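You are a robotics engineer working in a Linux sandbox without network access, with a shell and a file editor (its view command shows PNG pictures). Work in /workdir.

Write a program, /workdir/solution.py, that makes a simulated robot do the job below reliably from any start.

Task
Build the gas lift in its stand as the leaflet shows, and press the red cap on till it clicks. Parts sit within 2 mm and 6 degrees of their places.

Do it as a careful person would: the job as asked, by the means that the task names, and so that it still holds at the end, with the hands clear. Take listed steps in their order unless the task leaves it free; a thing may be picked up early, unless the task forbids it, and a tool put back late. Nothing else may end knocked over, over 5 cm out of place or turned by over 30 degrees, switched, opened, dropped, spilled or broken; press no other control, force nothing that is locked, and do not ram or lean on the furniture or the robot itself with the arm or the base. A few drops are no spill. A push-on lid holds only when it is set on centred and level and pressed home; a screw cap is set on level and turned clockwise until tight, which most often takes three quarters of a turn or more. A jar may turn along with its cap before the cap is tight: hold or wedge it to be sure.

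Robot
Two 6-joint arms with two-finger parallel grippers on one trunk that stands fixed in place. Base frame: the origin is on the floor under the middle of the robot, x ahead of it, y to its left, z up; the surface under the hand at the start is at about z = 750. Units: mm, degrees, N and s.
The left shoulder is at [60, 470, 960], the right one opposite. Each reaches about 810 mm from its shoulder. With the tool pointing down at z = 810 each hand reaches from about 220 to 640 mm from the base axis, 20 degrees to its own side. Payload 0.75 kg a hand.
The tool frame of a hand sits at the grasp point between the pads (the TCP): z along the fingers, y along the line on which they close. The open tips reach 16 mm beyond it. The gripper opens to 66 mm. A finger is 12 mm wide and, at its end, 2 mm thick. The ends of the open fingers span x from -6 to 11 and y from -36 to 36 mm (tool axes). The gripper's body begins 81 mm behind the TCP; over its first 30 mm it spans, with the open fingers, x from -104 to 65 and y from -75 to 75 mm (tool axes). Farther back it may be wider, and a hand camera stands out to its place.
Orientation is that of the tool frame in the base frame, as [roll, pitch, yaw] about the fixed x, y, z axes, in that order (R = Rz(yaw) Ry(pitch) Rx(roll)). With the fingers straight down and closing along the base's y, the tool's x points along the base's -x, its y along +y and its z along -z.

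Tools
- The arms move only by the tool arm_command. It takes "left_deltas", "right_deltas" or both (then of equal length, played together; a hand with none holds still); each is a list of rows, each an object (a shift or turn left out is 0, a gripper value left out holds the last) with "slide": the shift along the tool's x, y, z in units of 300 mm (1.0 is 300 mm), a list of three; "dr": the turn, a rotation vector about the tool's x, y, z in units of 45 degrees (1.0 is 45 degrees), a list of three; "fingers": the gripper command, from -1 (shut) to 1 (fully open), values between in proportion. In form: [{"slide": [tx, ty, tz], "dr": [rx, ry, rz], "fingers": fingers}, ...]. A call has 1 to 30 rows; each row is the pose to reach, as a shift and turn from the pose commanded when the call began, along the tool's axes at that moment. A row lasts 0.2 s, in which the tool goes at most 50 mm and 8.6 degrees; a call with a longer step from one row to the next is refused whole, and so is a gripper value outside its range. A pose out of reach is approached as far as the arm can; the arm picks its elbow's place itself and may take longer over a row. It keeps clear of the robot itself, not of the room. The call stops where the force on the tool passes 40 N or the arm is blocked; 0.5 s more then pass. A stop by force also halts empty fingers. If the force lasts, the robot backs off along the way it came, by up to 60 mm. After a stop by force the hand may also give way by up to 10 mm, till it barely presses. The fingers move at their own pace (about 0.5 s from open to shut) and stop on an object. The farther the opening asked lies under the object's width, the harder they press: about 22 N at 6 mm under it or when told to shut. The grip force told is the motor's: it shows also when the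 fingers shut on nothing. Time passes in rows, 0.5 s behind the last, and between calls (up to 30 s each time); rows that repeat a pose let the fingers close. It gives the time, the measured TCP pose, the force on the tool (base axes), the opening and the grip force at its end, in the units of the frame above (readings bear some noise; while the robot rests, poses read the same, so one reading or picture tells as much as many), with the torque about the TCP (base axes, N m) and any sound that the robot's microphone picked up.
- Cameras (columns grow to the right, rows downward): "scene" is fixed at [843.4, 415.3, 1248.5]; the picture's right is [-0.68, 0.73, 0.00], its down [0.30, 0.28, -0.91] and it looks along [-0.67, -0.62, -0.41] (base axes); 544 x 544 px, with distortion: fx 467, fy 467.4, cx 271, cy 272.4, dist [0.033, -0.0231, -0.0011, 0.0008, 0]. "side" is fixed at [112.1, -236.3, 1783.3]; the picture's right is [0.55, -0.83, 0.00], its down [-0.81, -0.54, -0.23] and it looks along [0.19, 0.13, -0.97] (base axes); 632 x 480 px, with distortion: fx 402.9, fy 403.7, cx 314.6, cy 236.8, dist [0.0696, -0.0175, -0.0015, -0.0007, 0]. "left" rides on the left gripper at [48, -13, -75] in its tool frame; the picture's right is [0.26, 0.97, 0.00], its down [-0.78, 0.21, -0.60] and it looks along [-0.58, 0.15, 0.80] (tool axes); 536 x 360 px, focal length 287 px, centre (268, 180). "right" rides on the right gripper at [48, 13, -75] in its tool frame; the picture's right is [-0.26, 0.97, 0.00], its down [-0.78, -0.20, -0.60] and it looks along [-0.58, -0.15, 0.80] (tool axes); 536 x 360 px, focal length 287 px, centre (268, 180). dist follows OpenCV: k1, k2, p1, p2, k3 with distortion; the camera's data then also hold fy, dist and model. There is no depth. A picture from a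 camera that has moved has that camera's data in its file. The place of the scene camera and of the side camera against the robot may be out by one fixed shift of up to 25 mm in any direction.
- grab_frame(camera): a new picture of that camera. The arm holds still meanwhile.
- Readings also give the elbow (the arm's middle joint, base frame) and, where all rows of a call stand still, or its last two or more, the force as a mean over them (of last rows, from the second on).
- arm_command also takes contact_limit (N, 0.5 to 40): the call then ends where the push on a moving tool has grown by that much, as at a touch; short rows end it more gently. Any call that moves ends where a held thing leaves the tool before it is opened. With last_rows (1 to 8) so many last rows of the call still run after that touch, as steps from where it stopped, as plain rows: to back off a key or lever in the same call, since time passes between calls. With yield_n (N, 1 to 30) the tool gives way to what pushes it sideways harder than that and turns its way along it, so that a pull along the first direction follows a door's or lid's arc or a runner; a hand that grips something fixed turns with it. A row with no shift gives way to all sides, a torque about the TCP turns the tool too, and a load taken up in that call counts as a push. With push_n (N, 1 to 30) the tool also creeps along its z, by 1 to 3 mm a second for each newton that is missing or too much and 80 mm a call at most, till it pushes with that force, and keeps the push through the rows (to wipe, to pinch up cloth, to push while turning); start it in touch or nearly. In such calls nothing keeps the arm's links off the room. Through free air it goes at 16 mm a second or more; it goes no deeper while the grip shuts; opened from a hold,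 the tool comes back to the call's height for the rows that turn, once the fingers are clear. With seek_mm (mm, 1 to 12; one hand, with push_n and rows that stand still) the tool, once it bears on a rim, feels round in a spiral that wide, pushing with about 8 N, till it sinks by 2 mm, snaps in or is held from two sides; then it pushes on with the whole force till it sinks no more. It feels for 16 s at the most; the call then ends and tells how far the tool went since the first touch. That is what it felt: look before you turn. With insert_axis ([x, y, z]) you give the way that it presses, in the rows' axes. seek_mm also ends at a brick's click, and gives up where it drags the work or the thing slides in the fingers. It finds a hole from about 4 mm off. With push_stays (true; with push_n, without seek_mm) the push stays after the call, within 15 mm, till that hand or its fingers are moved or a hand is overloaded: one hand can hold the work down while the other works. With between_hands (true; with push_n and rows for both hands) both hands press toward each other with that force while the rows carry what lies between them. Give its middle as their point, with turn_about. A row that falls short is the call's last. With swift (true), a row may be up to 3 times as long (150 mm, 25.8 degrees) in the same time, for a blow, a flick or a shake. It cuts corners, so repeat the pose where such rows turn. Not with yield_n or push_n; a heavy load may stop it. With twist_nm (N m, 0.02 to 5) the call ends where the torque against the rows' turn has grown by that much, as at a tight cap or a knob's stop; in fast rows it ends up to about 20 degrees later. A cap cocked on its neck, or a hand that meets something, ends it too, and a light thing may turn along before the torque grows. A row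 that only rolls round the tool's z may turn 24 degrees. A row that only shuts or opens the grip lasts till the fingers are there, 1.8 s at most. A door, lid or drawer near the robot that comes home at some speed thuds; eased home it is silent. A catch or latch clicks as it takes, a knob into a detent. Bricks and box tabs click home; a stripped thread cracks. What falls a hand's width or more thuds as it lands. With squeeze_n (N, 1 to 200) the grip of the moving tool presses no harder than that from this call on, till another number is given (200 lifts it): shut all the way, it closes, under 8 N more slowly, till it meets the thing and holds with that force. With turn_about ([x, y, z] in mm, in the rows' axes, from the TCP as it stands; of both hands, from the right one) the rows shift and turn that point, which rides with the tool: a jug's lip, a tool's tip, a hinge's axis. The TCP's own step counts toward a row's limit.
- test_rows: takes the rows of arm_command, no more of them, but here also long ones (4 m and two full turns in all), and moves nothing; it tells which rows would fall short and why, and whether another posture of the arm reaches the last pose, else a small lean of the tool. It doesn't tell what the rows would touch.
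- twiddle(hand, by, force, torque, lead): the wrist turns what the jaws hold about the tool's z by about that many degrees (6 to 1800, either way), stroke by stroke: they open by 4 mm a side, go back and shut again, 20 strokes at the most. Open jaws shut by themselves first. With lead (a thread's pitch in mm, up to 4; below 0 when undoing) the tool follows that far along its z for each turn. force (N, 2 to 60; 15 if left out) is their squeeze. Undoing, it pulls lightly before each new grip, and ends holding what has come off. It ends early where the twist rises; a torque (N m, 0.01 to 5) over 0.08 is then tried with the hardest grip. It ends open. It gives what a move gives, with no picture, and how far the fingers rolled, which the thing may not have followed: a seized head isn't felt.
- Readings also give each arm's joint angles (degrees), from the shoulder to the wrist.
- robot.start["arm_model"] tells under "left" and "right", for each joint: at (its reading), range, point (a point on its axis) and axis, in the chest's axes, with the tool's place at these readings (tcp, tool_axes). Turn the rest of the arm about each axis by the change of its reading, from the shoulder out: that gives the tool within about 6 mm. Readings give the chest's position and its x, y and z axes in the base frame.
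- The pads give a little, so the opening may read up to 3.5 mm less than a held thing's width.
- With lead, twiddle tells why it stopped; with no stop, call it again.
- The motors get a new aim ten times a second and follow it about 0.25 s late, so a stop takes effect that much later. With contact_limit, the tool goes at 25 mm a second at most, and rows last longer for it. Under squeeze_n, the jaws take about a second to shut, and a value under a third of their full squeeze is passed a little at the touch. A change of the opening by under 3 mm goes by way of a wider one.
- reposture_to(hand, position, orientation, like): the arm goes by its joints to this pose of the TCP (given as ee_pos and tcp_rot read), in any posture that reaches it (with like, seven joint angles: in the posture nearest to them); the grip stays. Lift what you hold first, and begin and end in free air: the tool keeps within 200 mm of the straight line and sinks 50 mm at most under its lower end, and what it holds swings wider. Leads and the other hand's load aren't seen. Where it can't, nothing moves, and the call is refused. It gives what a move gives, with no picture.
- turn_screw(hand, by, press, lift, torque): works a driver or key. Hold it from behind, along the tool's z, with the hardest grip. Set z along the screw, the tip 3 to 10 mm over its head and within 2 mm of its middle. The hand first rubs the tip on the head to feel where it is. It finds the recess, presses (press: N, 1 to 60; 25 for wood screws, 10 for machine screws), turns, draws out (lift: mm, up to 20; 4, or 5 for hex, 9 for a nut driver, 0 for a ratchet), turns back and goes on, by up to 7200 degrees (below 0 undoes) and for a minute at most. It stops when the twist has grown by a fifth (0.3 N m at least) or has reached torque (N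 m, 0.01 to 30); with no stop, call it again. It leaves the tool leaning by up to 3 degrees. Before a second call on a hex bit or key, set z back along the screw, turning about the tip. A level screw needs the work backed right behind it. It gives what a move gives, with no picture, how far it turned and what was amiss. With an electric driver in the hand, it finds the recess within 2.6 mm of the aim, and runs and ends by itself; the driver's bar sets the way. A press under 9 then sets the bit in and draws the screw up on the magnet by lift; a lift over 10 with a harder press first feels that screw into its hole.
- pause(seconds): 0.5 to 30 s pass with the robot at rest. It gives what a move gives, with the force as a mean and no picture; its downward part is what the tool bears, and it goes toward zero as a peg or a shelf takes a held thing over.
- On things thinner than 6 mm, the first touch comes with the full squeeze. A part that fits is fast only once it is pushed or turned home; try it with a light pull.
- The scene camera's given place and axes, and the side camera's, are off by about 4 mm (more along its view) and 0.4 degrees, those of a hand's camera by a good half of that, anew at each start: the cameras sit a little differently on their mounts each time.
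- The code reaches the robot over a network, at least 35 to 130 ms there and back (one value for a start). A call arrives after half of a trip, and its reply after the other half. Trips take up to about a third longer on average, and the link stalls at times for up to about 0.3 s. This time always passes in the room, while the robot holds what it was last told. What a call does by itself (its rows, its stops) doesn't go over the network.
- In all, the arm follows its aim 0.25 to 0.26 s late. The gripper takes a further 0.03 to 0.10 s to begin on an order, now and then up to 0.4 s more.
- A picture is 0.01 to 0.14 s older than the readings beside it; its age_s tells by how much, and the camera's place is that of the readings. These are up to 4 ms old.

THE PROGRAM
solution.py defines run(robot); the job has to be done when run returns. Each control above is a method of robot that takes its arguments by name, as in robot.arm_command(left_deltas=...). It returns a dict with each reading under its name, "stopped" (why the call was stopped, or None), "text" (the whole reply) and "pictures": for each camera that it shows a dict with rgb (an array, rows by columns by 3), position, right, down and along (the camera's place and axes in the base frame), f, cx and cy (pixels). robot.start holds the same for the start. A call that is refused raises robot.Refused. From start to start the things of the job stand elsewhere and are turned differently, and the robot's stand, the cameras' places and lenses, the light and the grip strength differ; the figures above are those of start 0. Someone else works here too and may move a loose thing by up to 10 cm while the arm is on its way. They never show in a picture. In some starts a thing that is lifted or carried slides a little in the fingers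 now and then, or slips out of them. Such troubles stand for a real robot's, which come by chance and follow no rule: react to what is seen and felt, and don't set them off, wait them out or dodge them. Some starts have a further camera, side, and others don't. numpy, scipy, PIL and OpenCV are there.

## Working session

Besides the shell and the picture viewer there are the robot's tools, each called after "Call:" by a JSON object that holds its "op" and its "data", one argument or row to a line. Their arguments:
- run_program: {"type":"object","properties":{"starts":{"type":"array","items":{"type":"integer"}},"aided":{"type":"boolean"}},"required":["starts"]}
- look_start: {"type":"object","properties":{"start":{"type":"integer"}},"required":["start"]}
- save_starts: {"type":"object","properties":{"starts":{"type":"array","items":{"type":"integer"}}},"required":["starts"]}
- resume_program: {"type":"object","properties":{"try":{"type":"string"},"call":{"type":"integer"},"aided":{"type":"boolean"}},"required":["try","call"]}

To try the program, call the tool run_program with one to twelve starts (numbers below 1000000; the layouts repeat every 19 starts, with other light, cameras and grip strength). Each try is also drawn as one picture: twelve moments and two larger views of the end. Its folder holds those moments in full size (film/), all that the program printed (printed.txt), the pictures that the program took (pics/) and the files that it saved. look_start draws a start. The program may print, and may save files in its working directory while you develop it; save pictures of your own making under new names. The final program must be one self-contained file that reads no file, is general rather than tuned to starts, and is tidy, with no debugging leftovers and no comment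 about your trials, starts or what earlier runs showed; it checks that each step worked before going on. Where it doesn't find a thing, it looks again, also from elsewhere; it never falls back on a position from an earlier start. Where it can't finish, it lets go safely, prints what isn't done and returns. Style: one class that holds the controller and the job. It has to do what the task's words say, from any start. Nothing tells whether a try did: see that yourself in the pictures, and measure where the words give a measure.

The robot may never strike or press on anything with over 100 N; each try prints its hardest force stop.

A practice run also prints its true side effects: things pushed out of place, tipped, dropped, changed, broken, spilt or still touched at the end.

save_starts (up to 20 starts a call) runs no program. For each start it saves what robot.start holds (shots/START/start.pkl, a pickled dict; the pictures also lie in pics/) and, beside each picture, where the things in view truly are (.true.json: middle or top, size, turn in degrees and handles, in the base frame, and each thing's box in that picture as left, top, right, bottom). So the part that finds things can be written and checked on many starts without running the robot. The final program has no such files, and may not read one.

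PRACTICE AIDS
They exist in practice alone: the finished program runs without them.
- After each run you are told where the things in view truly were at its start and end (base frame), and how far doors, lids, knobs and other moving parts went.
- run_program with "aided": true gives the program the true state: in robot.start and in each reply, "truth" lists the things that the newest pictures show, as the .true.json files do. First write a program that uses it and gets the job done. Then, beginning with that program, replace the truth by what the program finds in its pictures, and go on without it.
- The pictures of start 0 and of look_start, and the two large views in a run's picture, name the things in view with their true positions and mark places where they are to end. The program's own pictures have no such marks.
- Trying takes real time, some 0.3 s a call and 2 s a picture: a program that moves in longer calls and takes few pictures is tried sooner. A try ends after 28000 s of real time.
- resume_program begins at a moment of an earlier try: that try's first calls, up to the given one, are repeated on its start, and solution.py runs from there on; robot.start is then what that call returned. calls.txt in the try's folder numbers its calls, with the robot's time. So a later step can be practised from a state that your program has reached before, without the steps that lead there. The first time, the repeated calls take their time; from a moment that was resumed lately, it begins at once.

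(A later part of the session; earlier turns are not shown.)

Call:
{"op": "run_program", "data": {
  "starts": [153,154,157,159,162,164,166,170],
  "aided": true
}}

```text
start 153: the program ran to its end; ended at 1163 s after 601 calls; force stops 0; side effects: none; picture: runs/027_start153/film.png
truly, at the start (base frame, mm): gas lift stand middle [431.0, 173.0, 771.0], turned 84.0 degrees; gas cylinder middle [440.0, -50.0, 851.0], turned -90.0 degrees; rubber buffer middle [319.0, 117.0, 758.0], turned -134.0 degrees; bearing washer middle [355.0, -105.0, 771.0], turned -90.0 degrees; ball cage middle [355.0, -170.0, 772.0], turned -90.0 degrees; bearing washer middle [355.0, -235.0, 771.0], turned -90.0 degrees; outer tube middle [356.0, -333.0, 813.0], turned 31.0 degrees; retaining cap middle [303.0, -16.0, 759.0], turned 43.0 degrees; gas lift parts board middle [400.0, -140.0, 766.0], turned -90.0 degrees; screw middle [586.0, 274.0, 821.0], turned -90.0 degrees; gas lift leaflet middle [720.0, 40.0, 963.0], turned -90.0 degrees
truly, at the end (base frame, mm): gas lift stand middle [431.0, 173.0, 771.0], turned 84.0 degrees; gas cylinder middle [431.0, 173.0, 855.0], turned -39.0 degrees; rubber buffer middle [430.0, 173.0, 884.0], turned -71.0 degrees; bearing washer middle [431.0, 174.0, 917.0], turned -67.0 degrees; ball cage middle [431.0, 174.0, 921.0], turned 3.0 degrees; bearing washer middle [431.0, 174.0, 924.0], turned 66.0 degrees; outer tube middle [430.0, 173.0, 867.0], turned -144.0 degrees; retaining cap middle [431.0, 173.0, 940.0], turned 77.0 degrees; screw middle [586.0, 274.0, 821.0], turned -90.0 degrees; gas lift column middle [796.0, -384.0, 1078.0], slid to 100.0 (shut 0.0, open 100.0)
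truly, parts that move: gas lift column slides from 0 (shut) to 100 (open) mm: 100 at the start, 100 to 100 on the way, 100 at the end; tension knob turns from 0 (shut) to 2160 (open) degrees: 720 at the start, 720 to 720 on the way, 720 at the end; rocking housing turns from 0 (shut) to 12 (open) degrees: -0 at the start, -0 to -0 on the way, -0 at the end; height lever turns from 0 (shut) to 10 (open) degrees: -0 at the start, -0 to -0 on the way, -0 at the end
Trouble: the lower washer slipped out of the fingers.
Trouble: the outer tube slipped out of the fingers.
Trouble: the outer tube slipped out of the fingers.
Trouble: the red cap slipped out of the fingers.
The gas lift is built and its cap has clicked.

start 154: the program ran to its end; ended at 1781 s after 795 calls; force stops 0; side effects: none; picture: runs/027_start154/film.png
truly, at the start (base frame, mm): gas lift stand middle [298.0, 247.0, 771.0], turned 36.0 degrees; gas cylinder middle [384.0, 74.0, 851.0], turned -95.0 degrees; rubber buffer middle [367.0, -41.0, 770.0], turned 46.0 degrees; bearing washer middle [295.0, 27.0, 771.0], turned -95.0 degrees; ball cage middle [289.0, -38.0, 772.0], turned -95.0 degrees; bearing washer middle [283.0, -103.0, 771.0], turned -95.0 degrees; outer tube middle [383.0, -130.0, 825.0], turned -104.0 degrees; retaining cap middle [379.0, -220.0, 759.0], turned -147.0 degrees; gas lift parts board middle [337.0, -12.0, 766.0], turned -95.0 degrees; screw middle [536.0, 374.0, 821.0], turned -90.0 degrees; gas lift leaflet middle [670.0, 140.0, 963.0], turned -90.0 degrees; screw middle [663.0, 367.0, 821.0], turned -90.0 degrees
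truly, at the end (base frame, mm): gas lift stand middle [298.0, 247.0, 771.0], turned 36.0 degrees; gas cylinder middle [297.0, 247.0, 855.0], turned -123.0 degrees; rubber buffer middle [298.0, 246.0, 884.0], turned -10.0 degrees; bearing washer middle [298.0, 247.0, 917.0], turned -68.0 degrees; ball cage middle [297.0, 247.0, 921.0], turned -129.0 degrees; bearing washer middle [297.0, 247.0, 924.0], turned -154.0 degrees; outer tube middle [297.0, 247.0, 867.0], turned 107.0 degrees; retaining cap middle [298.0, 247.0, 940.0], turned 148.0 degrees; screw middle [536.0, 374.0, 821.0], turned -90.0 degrees
truly, parts that move: gas lift column slides from 0 (shut) to 100 (open) mm: 100 at the start, 100 to 100 on the way, 100 at the end; tension knob turns from 0 (shut) to 2160 (open) degrees: 720 at the start, 720 to 720 on the way, 720 at the end; rocking housing turns from 0 (shut) to 12 (open) degrees: -0 at the start, -0 to -0 on the way, -0 at the end; height lever turns from 0 (shut) to 10 (open) degrees: -0 at the start, -0 to -0 on the way, -0 at the end
Trouble: the gas cylinder slipped out of the fingers.
Trouble: the gas cylinder isn't on its seat.
Trouble: the gas cylinder isn't on its seat.
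Trouble: the gas cylinder isn't on its seat.
Trouble: the outer tube slipped out of the fingers.
Trouble: the red cap slipped out of the fingers.
Trouble: the red cap isn't where it was.
The gas lift is built and its cap has clicked.

start 157: the program ran to its end; ended at 1292 s after 649 calls; force stops 0; side effects: none; picture: runs/027_start157/film.png
truly, at the start (base frame, mm): gas lift stand middle [363.0, 167.0, 771.0], turned 56.0 degrees; gas cylinder middle [456.0, 3.0, 851.0], turned -90.0 degrees; rubber buffer middle [323.0, -139.0, 758.0], turned 66.0 degrees; bearing washer middle [371.0, -52.0, 771.0], turned -90.0 degrees; ball cage middle [372.0, -117.0, 772.0], turned -90.0 degrees; bearing washer middle [372.0, -182.0, 771.0], turned -90.0 degrees; outer tube middle [482.0, -335.0, 775.0], turned 2.0 degrees; retaining cap middle [351.0, -285.0, 759.0], turned -92.0 degrees; gas lift parts board middle [417.0, -87.0, 766.0], turned -90.0 degrees; gas lift leaflet middle [720.0, 90.0, 963.0], turned -90.0 degrees; screw middle [586.0, 324.0, 821.0], turned -90.0 degrees; tension knob middle [714.0, -339.0, 846.0], turned to 720.0 degrees (shut 0.0, open 2160.0); flat screwdriver middle [768.0, -142.0, 764.0], turned 6.0 degrees
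truly, at the end (base frame, mm): gas lift stand middle [363.0, 167.0, 771.0], turned 56.0 degrees; gas cylinder middle [363.0, 167.0, 855.0], turned -109.0 degrees; rubber buffer middle [362.0, 166.0, 884.0], turned 105.0 degrees; bearing washer middle [363.0, 167.0, 917.0], turned 1.0 degrees; ball cage middle [363.0, 167.0, 921.0], turned 1.0 degrees; bearing washer middle [363.0, 167.0, 924.0], turned 94.0 degrees; outer tube middle [362.0, 167.0, 867.0], turned 19.0 degrees; retaining cap middle [363.0, 167.0, 940.0], turned -19.0 degrees; screw middle [586.0, 324.0, 821.0], turned -90.0 degrees
truly, parts that move: tension knob turns from 0 (shut) to 2160 (open) degrees: 720 at the start, 720 to 720 on the way, 720 at the end; rocking housing turns from 0 (shut) to 12 (open) degrees: -0 at the start, -0 to -0 on the way, -0 at the end; height lever turns from 0 (shut) to 10 (open) degrees: -0 at the start, -0 to -0 on the way, -0 at the end; gas lift column slides from 0 (shut) to 100 (open) mm: 100 at the start, 100 to 100 on the way, 100 at the end
Trouble: the rubber buffer slipped out of the fingers.
Trouble: the outer tube slipped out of the fingers.
Trouble: the outer tube slipped out of the fingers.
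Trouble: the red cap isn't where it was.
Trouble: the red cap slipped out of the fingers.
The gas lift is built and its cap has clicked.

start 159: the program ran to its end; ended at 1059 s after 556 calls; force stops 0; side effects: none; picture: runs/027_start159/film.png
truly, at the start (base frame, mm): gas lift stand middle [361.0, 172.0, 771.0], turned 161.0 degrees; gas cylinder middle [405.0, -63.0, 851.0], turned -95.0 degrees; rubber buffer middle [367.0, 25.0, 758.0], turned 118.0 degrees; bearing washer middle [315.0, -111.0, 771.0], turned -95.0 degrees; ball cage middle [310.0, -176.0, 772.0], turned -95.0 degrees; bearing washer middle [304.0, -240.0, 771.0], turned -95.0 degrees; outer tube middle [397.0, -153.0, 825.0], turned -95.0 degrees; retaining cap middle [348.0, -29.0, 771.0], turned -136.0 degrees; gas lift parts board middle [357.0, -150.0, 766.0], turned -95.0 degrees; screw middle [536.0, 274.0, 821.0], turned -90.0 degrees; gas lift leaflet middle [670.0, 40.0, 963.0], turned -90.0 degrees; flat screwdriver middle [718.0, -192.0, 764.0], turned 6.0 degrees
truly, at the end (base frame, mm): gas lift stand middle [361.0, 172.0, 771.0], turned 161.0 degrees; gas cylinder middle [360.0, 172.0, 855.0], turned -123.0 degrees; rubber buffer middle [360.0, 172.0, 884.0], turned 142.0 degrees; bearing washer middle [360.0, 172.0, 917.0], turned -93.0 degrees; ball cage middle [360.0, 171.0, 921.0], turned 0.0 degrees; bearing washer middle [360.0, 171.0, 924.0], turned -120.0 degrees; outer tube middle [360.0, 171.0, 867.0], turned -35.0 degrees; retaining cap middle [360.0, 172.0, 940.0], turned -69.0 degrees; gas lift column middle [746.0, -384.0, 1078.0], slid to 100.0 (shut 0.0, open 100.0); screw middle [536.0, 274.0, 821.0], turned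 -90.0 degrees; tension knob middle [664.0, -389.0, 846.0], turned to 720.0 degrees (shut 0.0, open 2160.0); cross-head screwdriver middle [566.0, 450.0, 764.0], turned -95.0 degrees
truly, parts that move: gas lift column slides from 0 (shut) to 100 (open) mm: 100 at the start, 100 to 100 on the way, 100 at the end; tension knob turns from 0 (shut) to 2160 (open) degrees: 720 at the start, 720 to 720 on the way, 720 at the end; rocking housing turns from 0 (shut) to 12 (open) degrees: -0 at the start, -0 to -0 on the way, -0 at the end; height lever turns from 0 (shut) to 10 (open) degrees: -0 at the start, -0 to -0 on the way, -0 at the end
Trouble: the rubber buffer slipped out of the fingers.
Trouble: the lower washer slipped out of the fingers.
Trouble: the red cap slipped out of the fingers.
The gas lift is built and its cap has clicked.

start 162: the program ran to its end; ended at 881 s after 495 calls; force stops 0; side effects: none; picture: runs/027_start162/film.png
truly, at the start (base frame, mm): gas lift stand middle [289.0, 82.0, 771.0], turned 9.0 degrees; gas cylinder middle [340.0, -150.0, 851.0], turned -90.0 degrees; rubber buffer middle [245.0, -399.0, 758.0], turned -20.0 degrees; bearing washer middle [255.0, -205.0, 771.0], turned -90.0 degrees; ball cage middle [255.0, -270.0, 772.0], turned -90.0 degrees; bearing washer middle [255.0, -335.0, 771.0], turned -90.0 degrees; outer tube middle [291.0, -55.0, 813.0], turned 72.0 degrees; retaining cap middle [207.0, -240.0, 759.0], turned -140.0 degrees; screw middle [486.0, 174.0, 821.0], turned -90.0 degrees; gas lift leaflet middle [620.0, -60.0, 963.0], turned -90.0 degrees; gas lift parts board middle [300.0, -240.0, 766.0], turned -90.0 degrees; tension knob middle [614.0, -489.0, 846.0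], turned to 720.0 degrees (shut 0.0, open 2160.0); gas lift column middle [696.0, -484.0, 1078.0], slid to 100.0 (shut 0.0, open 100.0); chair seat middle [678.0, -18.0, 790.0], turned -90.0 degrees; flat screwdriver middle [668.0, -292.0, 764.0], turned 6.0 degrees; rocking housing middle [669.0, -485.0, 809.0], turned to -0.0 degrees (shut 0.0, open 12.0)
truly, at the end (base frame, mm): gas lift stand middle [289.0, 82.0, 771.0], turned 9.0 degrees; gas cylinder middle [290.0, 82.0, 855.0], turned -61.0 degrees; rubber buffer middle [290.0, 83.0, 884.0], turned 142.0 degrees; bearing washer middle [284.0, -173.0, 763.0], turned -94.0 degrees; ball cage middle [255.0, -271.0, 772.0], turned -90.0 degrees; bearing washer middle [255.0, -336.0, 771.0], turned -90.0 degrees; outer tube middle [291.0, -55.0, 813.0], turned 72.0 degrees; retaining cap middle [207.0, -240.0, 759.0], turned -140.0 degrees; gas lift column middle [696.0, -484.0, 1078.0], slid to 100.0 (shut 0.0, open 100.0); tension knob middle [614.0, -489.0, 846.0], turned to 720.0 degrees (shut 0.0, open 2160.0); cross-head screwdriver middle [516.0, 350.0, 764.0], turned -95.0 degrees
truly, parts that move: tension knob turns from 0 (shut) to 2160 (open) degrees: 720 at the start, 720 to 720 on the way, 720 at the end; gas lift column slides from 0 (shut) to 100 (open) mm: 100 at the start, 100 to 100 on the way, 100 at the end; rocking housing turns from 0 (shut) to 12 (open) degrees: -0 at the start, -0 to -0 on the way, -0 at the end
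Trouble: the lower washer slipped out of the fingers.
Not done: the lower washer is not fitted.
Not done: the ball cage is not fitted.
Not done: the upper washer is not fitted.
Not done: the outer tube is not fitted.
Not done: the red cap is not fitted.

start 164: the program ran to its end; ended at 1338 s after 474 calls; force stops 3, the hardest at 48 N; side effects: none; picture: runs/027_start164/film.png
truly, at the start (base frame, mm): gas lift stand middle [441.0, 235.0, 771.0], turned -134.0 degrees; gas cylinder middle [490.0, 50.0, 851.0], turned -90.0 degrees; rubber buffer middle [344.0, -33.0, 758.0], turned -61.0 degrees; bearing washer middle [405.0, -5.0, 771.0], turned -90.0 degrees; ball cage middle [405.0, -70.0, 772.0], turned -90.0 degrees; bearing washer middle [405.0, -135.0, 771.0], turned -90.0 degrees; outer tube middle [484.0, -231.0, 813.0], turned -142.0 degrees; retaining cap middle [354.0, -131.0, 759.0], turned -42.0 degrees; gas lift parts board middle [450.0, -40.0, 766.0], turned -90.0 degrees; screw middle [636.0, 374.0, 821.0], turned -90.0 degrees
truly, at the end (base frame, mm): gas lift stand middle [441.0, 235.0, 771.0], turned -134.0 degrees; gas cylinder middle [533.0, 185.0, 764.0], turned -6.0 degrees; rubber buffer middle [344.0, -33.0, 758.0], turned -61.0 degrees; bearing washer middle [404.0, -5.0, 771.0], turned -90.0 degrees; ball cage middle [404.0, -70.0, 772.0], turned -90.0 degrees; bearing washer middle [404.0, -135.0, 771.0], turned -90.0 degrees; outer tube middle [484.0, -231.0, 813.0], turned -142.0 degrees; retaining cap middle [354.0, -131.0, 759.0], turned -42.0 degrees; gas lift leaflet middle [770.0, 140.0, 963.0], turned -90.0 degrees; gas lift parts board middle [449.0, -41.0, 766.0], turned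 -90.0 degrees; screw middle [636.0, 374.0, 821.0], turned -90.0 degrees; chair seat middle [828.0, 182.0, 790.0], turned -90.0 degrees; flat screwdriver middle [818.0, -92.0, 764.0], turned 6.0 degrees
truly, parts that move: tension knob turns from 0 (shut) to 2160 (open) degrees: 720 at the start, 720 to 720 on the way, 720 at the end; rocking housing turns from 0 (shut) to 12 (open) degrees: -0 at the start, -0 to -0 on the way, -0 at the end; spares carton right bottom flap turns from 90 (shut) to 0 (open) degrees: -0 at the start, -0 to -0 on the way, -0 at the end; spares carton back bottom flap turns from 90 (shut) to 0 (open) degrees: 0 at the start, 0 to 0 on the way, 0 at the end; height lever turns from 0 (shut) to 10 (open) degrees: -0 at the start, -0 to -0 on the way, -0 at the end; gas lift column slides from 0 (shut) to 100 (open) mm: 100 at the start, 100 to 100 on the way, 100 at the end
Trouble: the gas cylinder slipped out of the fingers.
Trouble: the gas cylinder isn't on its seat.
Trouble: neither hand can deal with the gas cylinder.
Trouble: the fingers missed the gas cylinder.
Trouble: neither hand can deal with the gas cylinder.
Trouble: the gas cylinder isn't on its seat.
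Trouble: neither hand can deal with the gas cylinder.
Trouble: the gas cylinder isn't on its seat.
Trouble: the gas cylinder isn't on its seat.
Trouble: the gas cylinder isn't on its seat.
Trouble: neither hand gets at the gas cylinder.
Trouble: neither hand gets at the gas cylinder.
solution.py", line 1634, in run
    try: main(rec)
         ~~~~^^^^^
  File "solution.py", line 1704, in main
    go(g)
    ~~^^^
  File "solution.py", line 1692, in go
    g.stand_back=sb; g.pick=pk; g.build(); P('END',[p.name for p in g.undone()],'cpu %.0f'%time.process_time())
                                ~~~~~~~^^
  File "solution.py", line 1589, in build
    self.stand_back()
    ~~~~~~~~~~~~~~~^^
  File "solution.py", line 1689, in sb
    if n[0]>MAXT[0]: raise SystemError('too many troubles')
                     ^^^^^^^^^^^^^^^^^^^^^^^^^^^^^^^^^^^^^^
SystemError: too many troubles

start 166: the program ran to its end; ended at 1577 s after 663 calls; force stops 0; side effects: none; picture: runs/027_start166/film.png
truly, at the start (base frame, mm): gas lift stand middle [313.0, 231.0, 771.0], turned 92.0 degrees; gas cylinder middle [387.0, 3.0, 851.0], turned -89.0 degrees; rubber buffer middle [282.0, 36.0, 770.0], turned 128.0 degrees; bearing washer middle [303.0, -53.0, 771.0], turned -89.0 degrees; ball cage middle [303.0, -118.0, 772.0], turned -89.0 degrees; bearing washer middle [304.0, -183.0, 771.0], turned -89.0 degrees; outer tube middle [413.0, -263.0, 813.0], turned -23.0 degrees; retaining cap middle [391.0, -131.0, 771.0], turned 97.0 degrees; screw middle [536.0, 324.0, 821.0], turned -90.0 degrees; gas lift leaflet middle [670.0, 90.0, 963.0], turned -90.0 degrees; gas lift parts board middle [348.0, -88.0, 766.0], turned -89.0 degrees; screw middle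 [663.0, 317.0, 821.0], turned -90.0 degrees; chair seat middle [728.0, 132.0, 790.0], turned -90.0 degrees
truly, at the end (base frame, mm): gas lift stand middle [313.0, 231.0, 771.0], turned 92.0 degrees; gas cylinder middle [313.0, 231.0, 855.0], turned 6.0 degrees; rubber buffer middle [313.0, 231.0, 884.0], turned 83.0 degrees; bearing washer middle [313.0, 231.0, 917.0], turned -134.0 degrees; ball cage middle [313.0, 231.0, 921.0], turned -135.0 degrees; bearing washer middle [312.0, 231.0, 925.0], turned -159.0 degrees; outer tube middle [511.0, -119.0, 774.0], turned -91.0 degrees; retaining cap middle [388.0, -128.0, 771.0], turned 97.0 degrees; screw middle [536.0, 324.0, 821.0], turned -90.0 degrees; screw middle [663.0, 317.0, 821.0], turned -90.0 degrees; cross-head screwdriver middle [566.0, 500.0, 764.0], turned -95.0 degrees; screw middle [640.0, 469.0, 769.0], turned -159.0 degrees; screw middle [642.0, 475.0, 766.0], turned -45.0 degrees; gas lift column middle [746.0, -334.0, 1078.0], slid to 100.0 (shut 0.0, open 100.0); screw middle [626.0, 520.0, 770.0], turned 172.0 degrees; screw middle [640.0, 514.0, 766.0], turned 93.0 degrees
truly, parts that move: gas lift column slides from 0 (shut) to 100 (open) mm: 100 at the start, 100 to 100 on the way, 100 at the end; tension knob turns from 0 (shut) to 2160 (open) degrees: 720 at the start, 720 to 720 on the way, 720 at the end; rocking housing turns from 0 (shut) to 12 (open) degrees: -0 at the start, -0 to -0 on the way, -0 at the end; height lever turns from 0 (shut) to 10 (open) degrees: -0 at the start, -0 to -0 on the way, -0 at the end
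Trouble: the left arm can't reach far enough.
Trouble: the rubber buffer slipped out of the fingers.
Trouble: the outer tube slipped out of the fingers.
Trouble: the outer tube isn't on its seat.
Trouble: the outer tube isn't on its seat.
Trouble: the outer tube isn't on its seat.
Trouble: the outer tube isn't on its seat.
Trouble: the outer tube isn't on its seat.
Trouble: the outer tube isn't on its seat.
Trouble: the outer tube isn't on its seat.
Trouble: the outer tube isn't on its seat.
Trouble: the outer tube isn't on its seat.
solution.py", line 1634, in run
    try: main(rec)
         ~~~~^^^^^
  File "solution.py", line 1704, in main
    go(g)
    ~~^^^
  File "solution.py", line 1692, in go
    g.stand_back=sb; g.pick=pk; g.build(); P('END',[p.name for p in g.undone()],'cpu %.0f'%time.process_time())
                                ~~~~~~~^^
  File "solution.py", line 1589, in build
    self.stand_back()
    ~~~~~~~~~~~~~~~^^
  File "solution.py", line 1689, in sb
    if n[0]>MAXT[0]: raise SystemError('too many troubles')
                     ^^^^^^^^^^^^^^^^^^^^^^^^^^^^^^^^^^^^^^
SystemError: too many troubles

start 170: the program ran to its end; ended at 1157 s after 601 calls; force stops 0; side effects: none; picture: runs/027_start170/film.png
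truly, at the start (base frame, mm): gas lift stand middle [395.0, 245.0, 771.0], turned 178.0 degrees; gas cylinder middle [415.0, -18.0, 851.0], turned -83.0 degrees; rubber buffer middle [472.0, -211.0, 770.0], turned -112.0 degrees; bearing washer middle [337.0, -83.0, 771.0], turned -83.0 degrees; ball cage middle [345.0, -147.0, 772.0], turned -83.0 degrees; bearing washer middle [353.0, -212.0, 771.0], turned -83.0 degrees; outer tube middle [426.0, -107.0, 825.0], turned -83.0 degrees; retaining cap middle [306.0, 67.0, 759.0], turned 132.0 degrees; gas lift parts board middle [386.0, -112.0, 766.0], turned -83.0 degrees; screw middle [586.0, 324.0, 821.0], turned -90.0 degrees; gas lift leaflet middle [720.0, 90.0, 963.0], turned -90.0 degrees; tension knob middle [714.0, -339.0, 846.0], turned to 720.0 degrees (shut 0.0, open 2160.0); flat screwdriver middle [768.0, -142.0, 764.0], turned 6.0 degrees; chair seat middle [778.0, 132.0, 790.0], turned -90.0 degrees
truly, at the end (base frame, mm): gas lift stand middle [395.0, 244.0, 771.0], turned 178.0 degrees; gas cylinder middle [394.0, 244.0, 855.0], turned -44.0 degrees; rubber buffer middle [394.0, 244.0, 884.0], turned -116.0 degrees; bearing washer middle [395.0, 244.0, 917.0], turned 26.0 degrees; ball cage middle [395.0, 244.0, 921.0], turned 26.0 degrees; bearing washer middle [395.0, 245.0, 924.0], turned -86.0 degrees; outer tube middle [394.0, 245.0, 867.0], turned -49.0 degrees; retaining cap middle [394.0, 244.0, 940.0], turned 76.0 degrees; screw middle [586.0, 324.0, 821.0], turned -90.0 degrees
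truly, parts that move: tension knob turns from 0 (shut) to 2160 (open) degrees: 720 at the start, 720 to 720 on the way, 720 at the end; gas lift column slides from 0 (shut) to 100 (open) mm: 100 at the start, 100 to 100 on the way, 100 at the end; rocking housing turns from 0 (shut) to 12 (open) degrees: -0 at the start, -0 to -0 on the way, -0 at the end; height lever turns from 0 (shut) to 10 (open) degrees: -0 at the start, -0 to -0 on the way, -0 at the end
Trouble: the lower washer slipped out of the fingers.
Trouble: the outer tube slipped out of the fingers.
Trouble: the red cap slipped out of the fingers.
The gas lift is built and its cap has clicked.
```

```bash
cd /workdir && ls && wc -l src/*.py && ls runs | tail -12 && cat dev/sum.sh && cat dev/e14.py dev/e18.py dev/spy.py
```

```text
build.py
dev
ls_starts.py
mont.py
my
pics
runs
shots
solution.py
src
src_v1
start0
  375 src/a_head.py
  317 src/b_motion.py
  244 src/c_vision.py
  237 src/d_parts.py
  100 src/e_plan.py
  325 src/f_job.py
 1598 total
026_start138
026_start142
026_start144
026_start148
027_start153
027_start154
027_start157
027_start159
027_start162
027_start164
027_start166
027_start170
for r in "$@"; do echo "## $r"; grep -hE "${G:-TROUBLE|MOVED|HEARD|STOP|^END|Error|False}" $r/out.txt | cut -c1-${W:-130} | head -${H:-25}; done
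def main(rec):
    g=GasLiftBuilder(rec); go(g)
# practice of recovery: drop two random parts part-way along their carry; relay discs over the table
def main(rec):
    g=GasLiftBuilder(rec); MAXT[0]=12
    r=np.random.default_rng(int(abs(rec.start['left_ee_pos'][0])*10+abs(rec.start['right_force'][0])*1000+rec.start['pictures']['left']['rgb'].sum()))
    todo={g.parts[i].name for i in r.choice([0,1,2,3,5,6],3,replace=False)}; P('TODO',todo); follow=g.follow; rp=g.rest_places
    def fo(h,path,*a,**k):
        p=g.held(h)
        if p and p.name in todo and len(path)>8 and sys._getframe(1).f_code.co_name=='travel':
            todo.discard(p.name); follow(h,path[:r.integers(3,len(path))]); P('DROPPING',p.name,V(g.middle_of(p),0)); g.stay(h,66); g.stay(h,0,6)
        return follow(h,path,*a,**k)
    g.follow=fo; g.rest_places=lambda *a:[b for b in rp(*a) if b.carrier=='table']
    go(g)
import sys
TN={'tube':'outer tube','cap':'retaining cap','buffer':'rubber buffer','cylinder':'gas cylinder','washer':'bearing washer','cage':'ball cage'}
def V(a,n=1): return '['+' '.join('%g'%(x+0) for x in np.round(np.ravel(a).astype(float),n))+']'
def tru(g,p):
    if p.carrier is None: return 'none'
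    pose=g.pose_of(p); c=(pose@shift(z=p.height/2+(1 if p.kind in('cylinder','cap') else 0)))[:3,3]
    ts=[t for t in g.robot.fresh if t['name']==TN[p.kind]]; st=g.robot.truth.get('gas lift stand')
    s='m%s/%.0f'%(V(c-g.landmark('stand')[:3,3]),tilt_of(pose))
    if ts and st:
        t=min(ts,key=lambda t:norm(t['centre']-c)); s+=' t%s/%s'%(V(np.array(t['centre'])-[*st['centre'][:2],762]),t['tilt'])
    return s
def gstr(G): return V(G[:3,3])+V(np.degrees([np.arctan2(G[0,2],-G[2,2]),np.arcsin(G[1,2])]))
def spy(name,after):
    if not hasattr(GasLiftBuilder,name): return
    old=getattr(GasLiftBuilder,name)
    def new(g,*a,**k):
        try: r=old(g,*a,**k)
        except Trouble as e:
            if not hasattr(e,'told'): P('#%d p%d %s TROUBLE %s'%(len(g.robot.log)-1,g.robot.npic-1,name,e),V(g.likes[-2:],2)); e.told=1
            raise
        t=after(g,r,*a,**k)
        if t: P('#%d p%d %s'%(len(g.robot.log)-1,g.robot.npic-1,t))
        return r
    setattr(GasLiftBuilder,name,new)
def keep(g,p,v,tag,back=1):
    g.robot.marks.append((g.robot.npic-back,tag,p.kind,inv(v.camera)@(v.tool@p.local if p.carrier in HANDS else g.pose_of(p)))); return ''
def an(v): return ''.join(a[0] for a in v.anchors)+''.join('?'+a[0] for a in v.doubts)
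GasLiftBuilder.likes=[]; GasLiftBuilder.forces=[]
spy('likeness',lambda g,r,*a:g.likes.append(r))
GasLiftBuilder.fits=[]; GasLiftBuilder.rips=[]; spy('fit_outline',lambda g,r,*a:g.fits.append(r)); spy('ripple',lambda g,r,*a:g.rips.append(100*r))
spy('bearing',lambda g,r,*a:g.forces.append(r))
def pitch_of(G): G=inv(G); return np.degrees(np.arctan2(G[0,2],-G[2,2]))
spy('plan',lambda g,r,p,*a,**k:('' if r[2].final else 'rest %s/%.0f'%(V(g.pose_of(r[2])[:3,3],0),tilt_of(r[2].local))) if p.carrier in HANDS else '=== %s %s pitch %.0f %s q%s'%(p.name,r[0],pitch_of(r[1]),'' if r[2].final else 'relay',V(g.reach(r[0],g.pose_of(p)@r[1])[0],0)))
spy('confirm',lambda g,r,p,v:'confirm %.2f %s %s %s'%(g.likes[-1],tru(g,p),an(v),'rip %.1f'%(100*g.ripple(p,v,g.pose_of(p))) if p.height<10 else '')+keep(g,p,v,'c'))
spy('check_grip',lambda g,v,p,*a:'cg %s w%.1f %s %s %s'%(V(g.likes[-2:],2),g.opening(p.carrier),gstr(p.local),tru(g,p),an(v))+keep(g,p,v,'g'))
spy('search',lambda g,r,p,*a,**k:'search %s %s %s'%(p.kind,p.carrier and V((g.pose_of(p)@shift(z=p.height/2))[:3,3],0)+'/%.0f'%tilt_of(p.local),V(g.likes[-3:],2)))
spy('sink',lambda g,r,h,t,a,b,*_:'sink %.0f..%.0f -> %s F%s lag%s'%(a,b,r and round(r,1),V(g.forces[-6:]),V((g.tool(h)-g.aim(h))[:3,3])))
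spy('is_seated',lambda g,r,p:'seated %s %.2f d%s rip%s %s'%(r,g.likes[-1],V((g.fits[-1]-g.pose_of(g.seat_of(p)))[:3,3]),V(g.rips[-2:]) if p.height<10 else '',tru(g,p))+keep(g,p,g.views[-2],'s',2)+keep(g,p,g.views[-1],'s'))
for n in('advance','stand_back','pick','lower','survey','travel','let_go','press_cap','roll_clear'): spy(n,lambda *a,**k:'')
def status(g,h,tag):
    P('#%d'%(len(g.robot.log)-1),tag,'lag',V((g.tool(h)-g.aim(h))[:3,3]),'F',V(g.reply[h+'_force'],0),'w',g.opening(h),[l for l in g.reply['text'].split('\n') if not l.startswith(('left_','right_','chest','time_s')) and 'joints allow' not in l])
import copy
_look=GasLiftBuilder.look
def look(g,hand):
    s={k:copy.deepcopy(v) for k,v in vars(g).items() if k in('state','parts','found','mounted','joints','faded_at','bench','command','wanted','lean','trim')}; s['covariance']=g.covariance.copy(); s['reply']=strip(g.reply)
    with open('snaps.pkl','ab') as f: pickle.dump(s,f)
    return _look(g,hand)
GasLiftBuilder.look=look
MAXT=[9]
def go(g):
    old=g.stand_back; n=[0]; pick=g.pick
    def sb():
        n[0]+=1
        if n[0]>MAXT[0]: raise SystemError('too many troubles')
        old()
    def pk(p,*a): g.robot.busy=None; pick(p,*a); g.robot.busy=TN[p.kind]
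    g.stand_back=sb; g.pick=pk; g.build(); P('END',[p.name for p in g.undone()],'cpu %.0f'%time.process_time())
```

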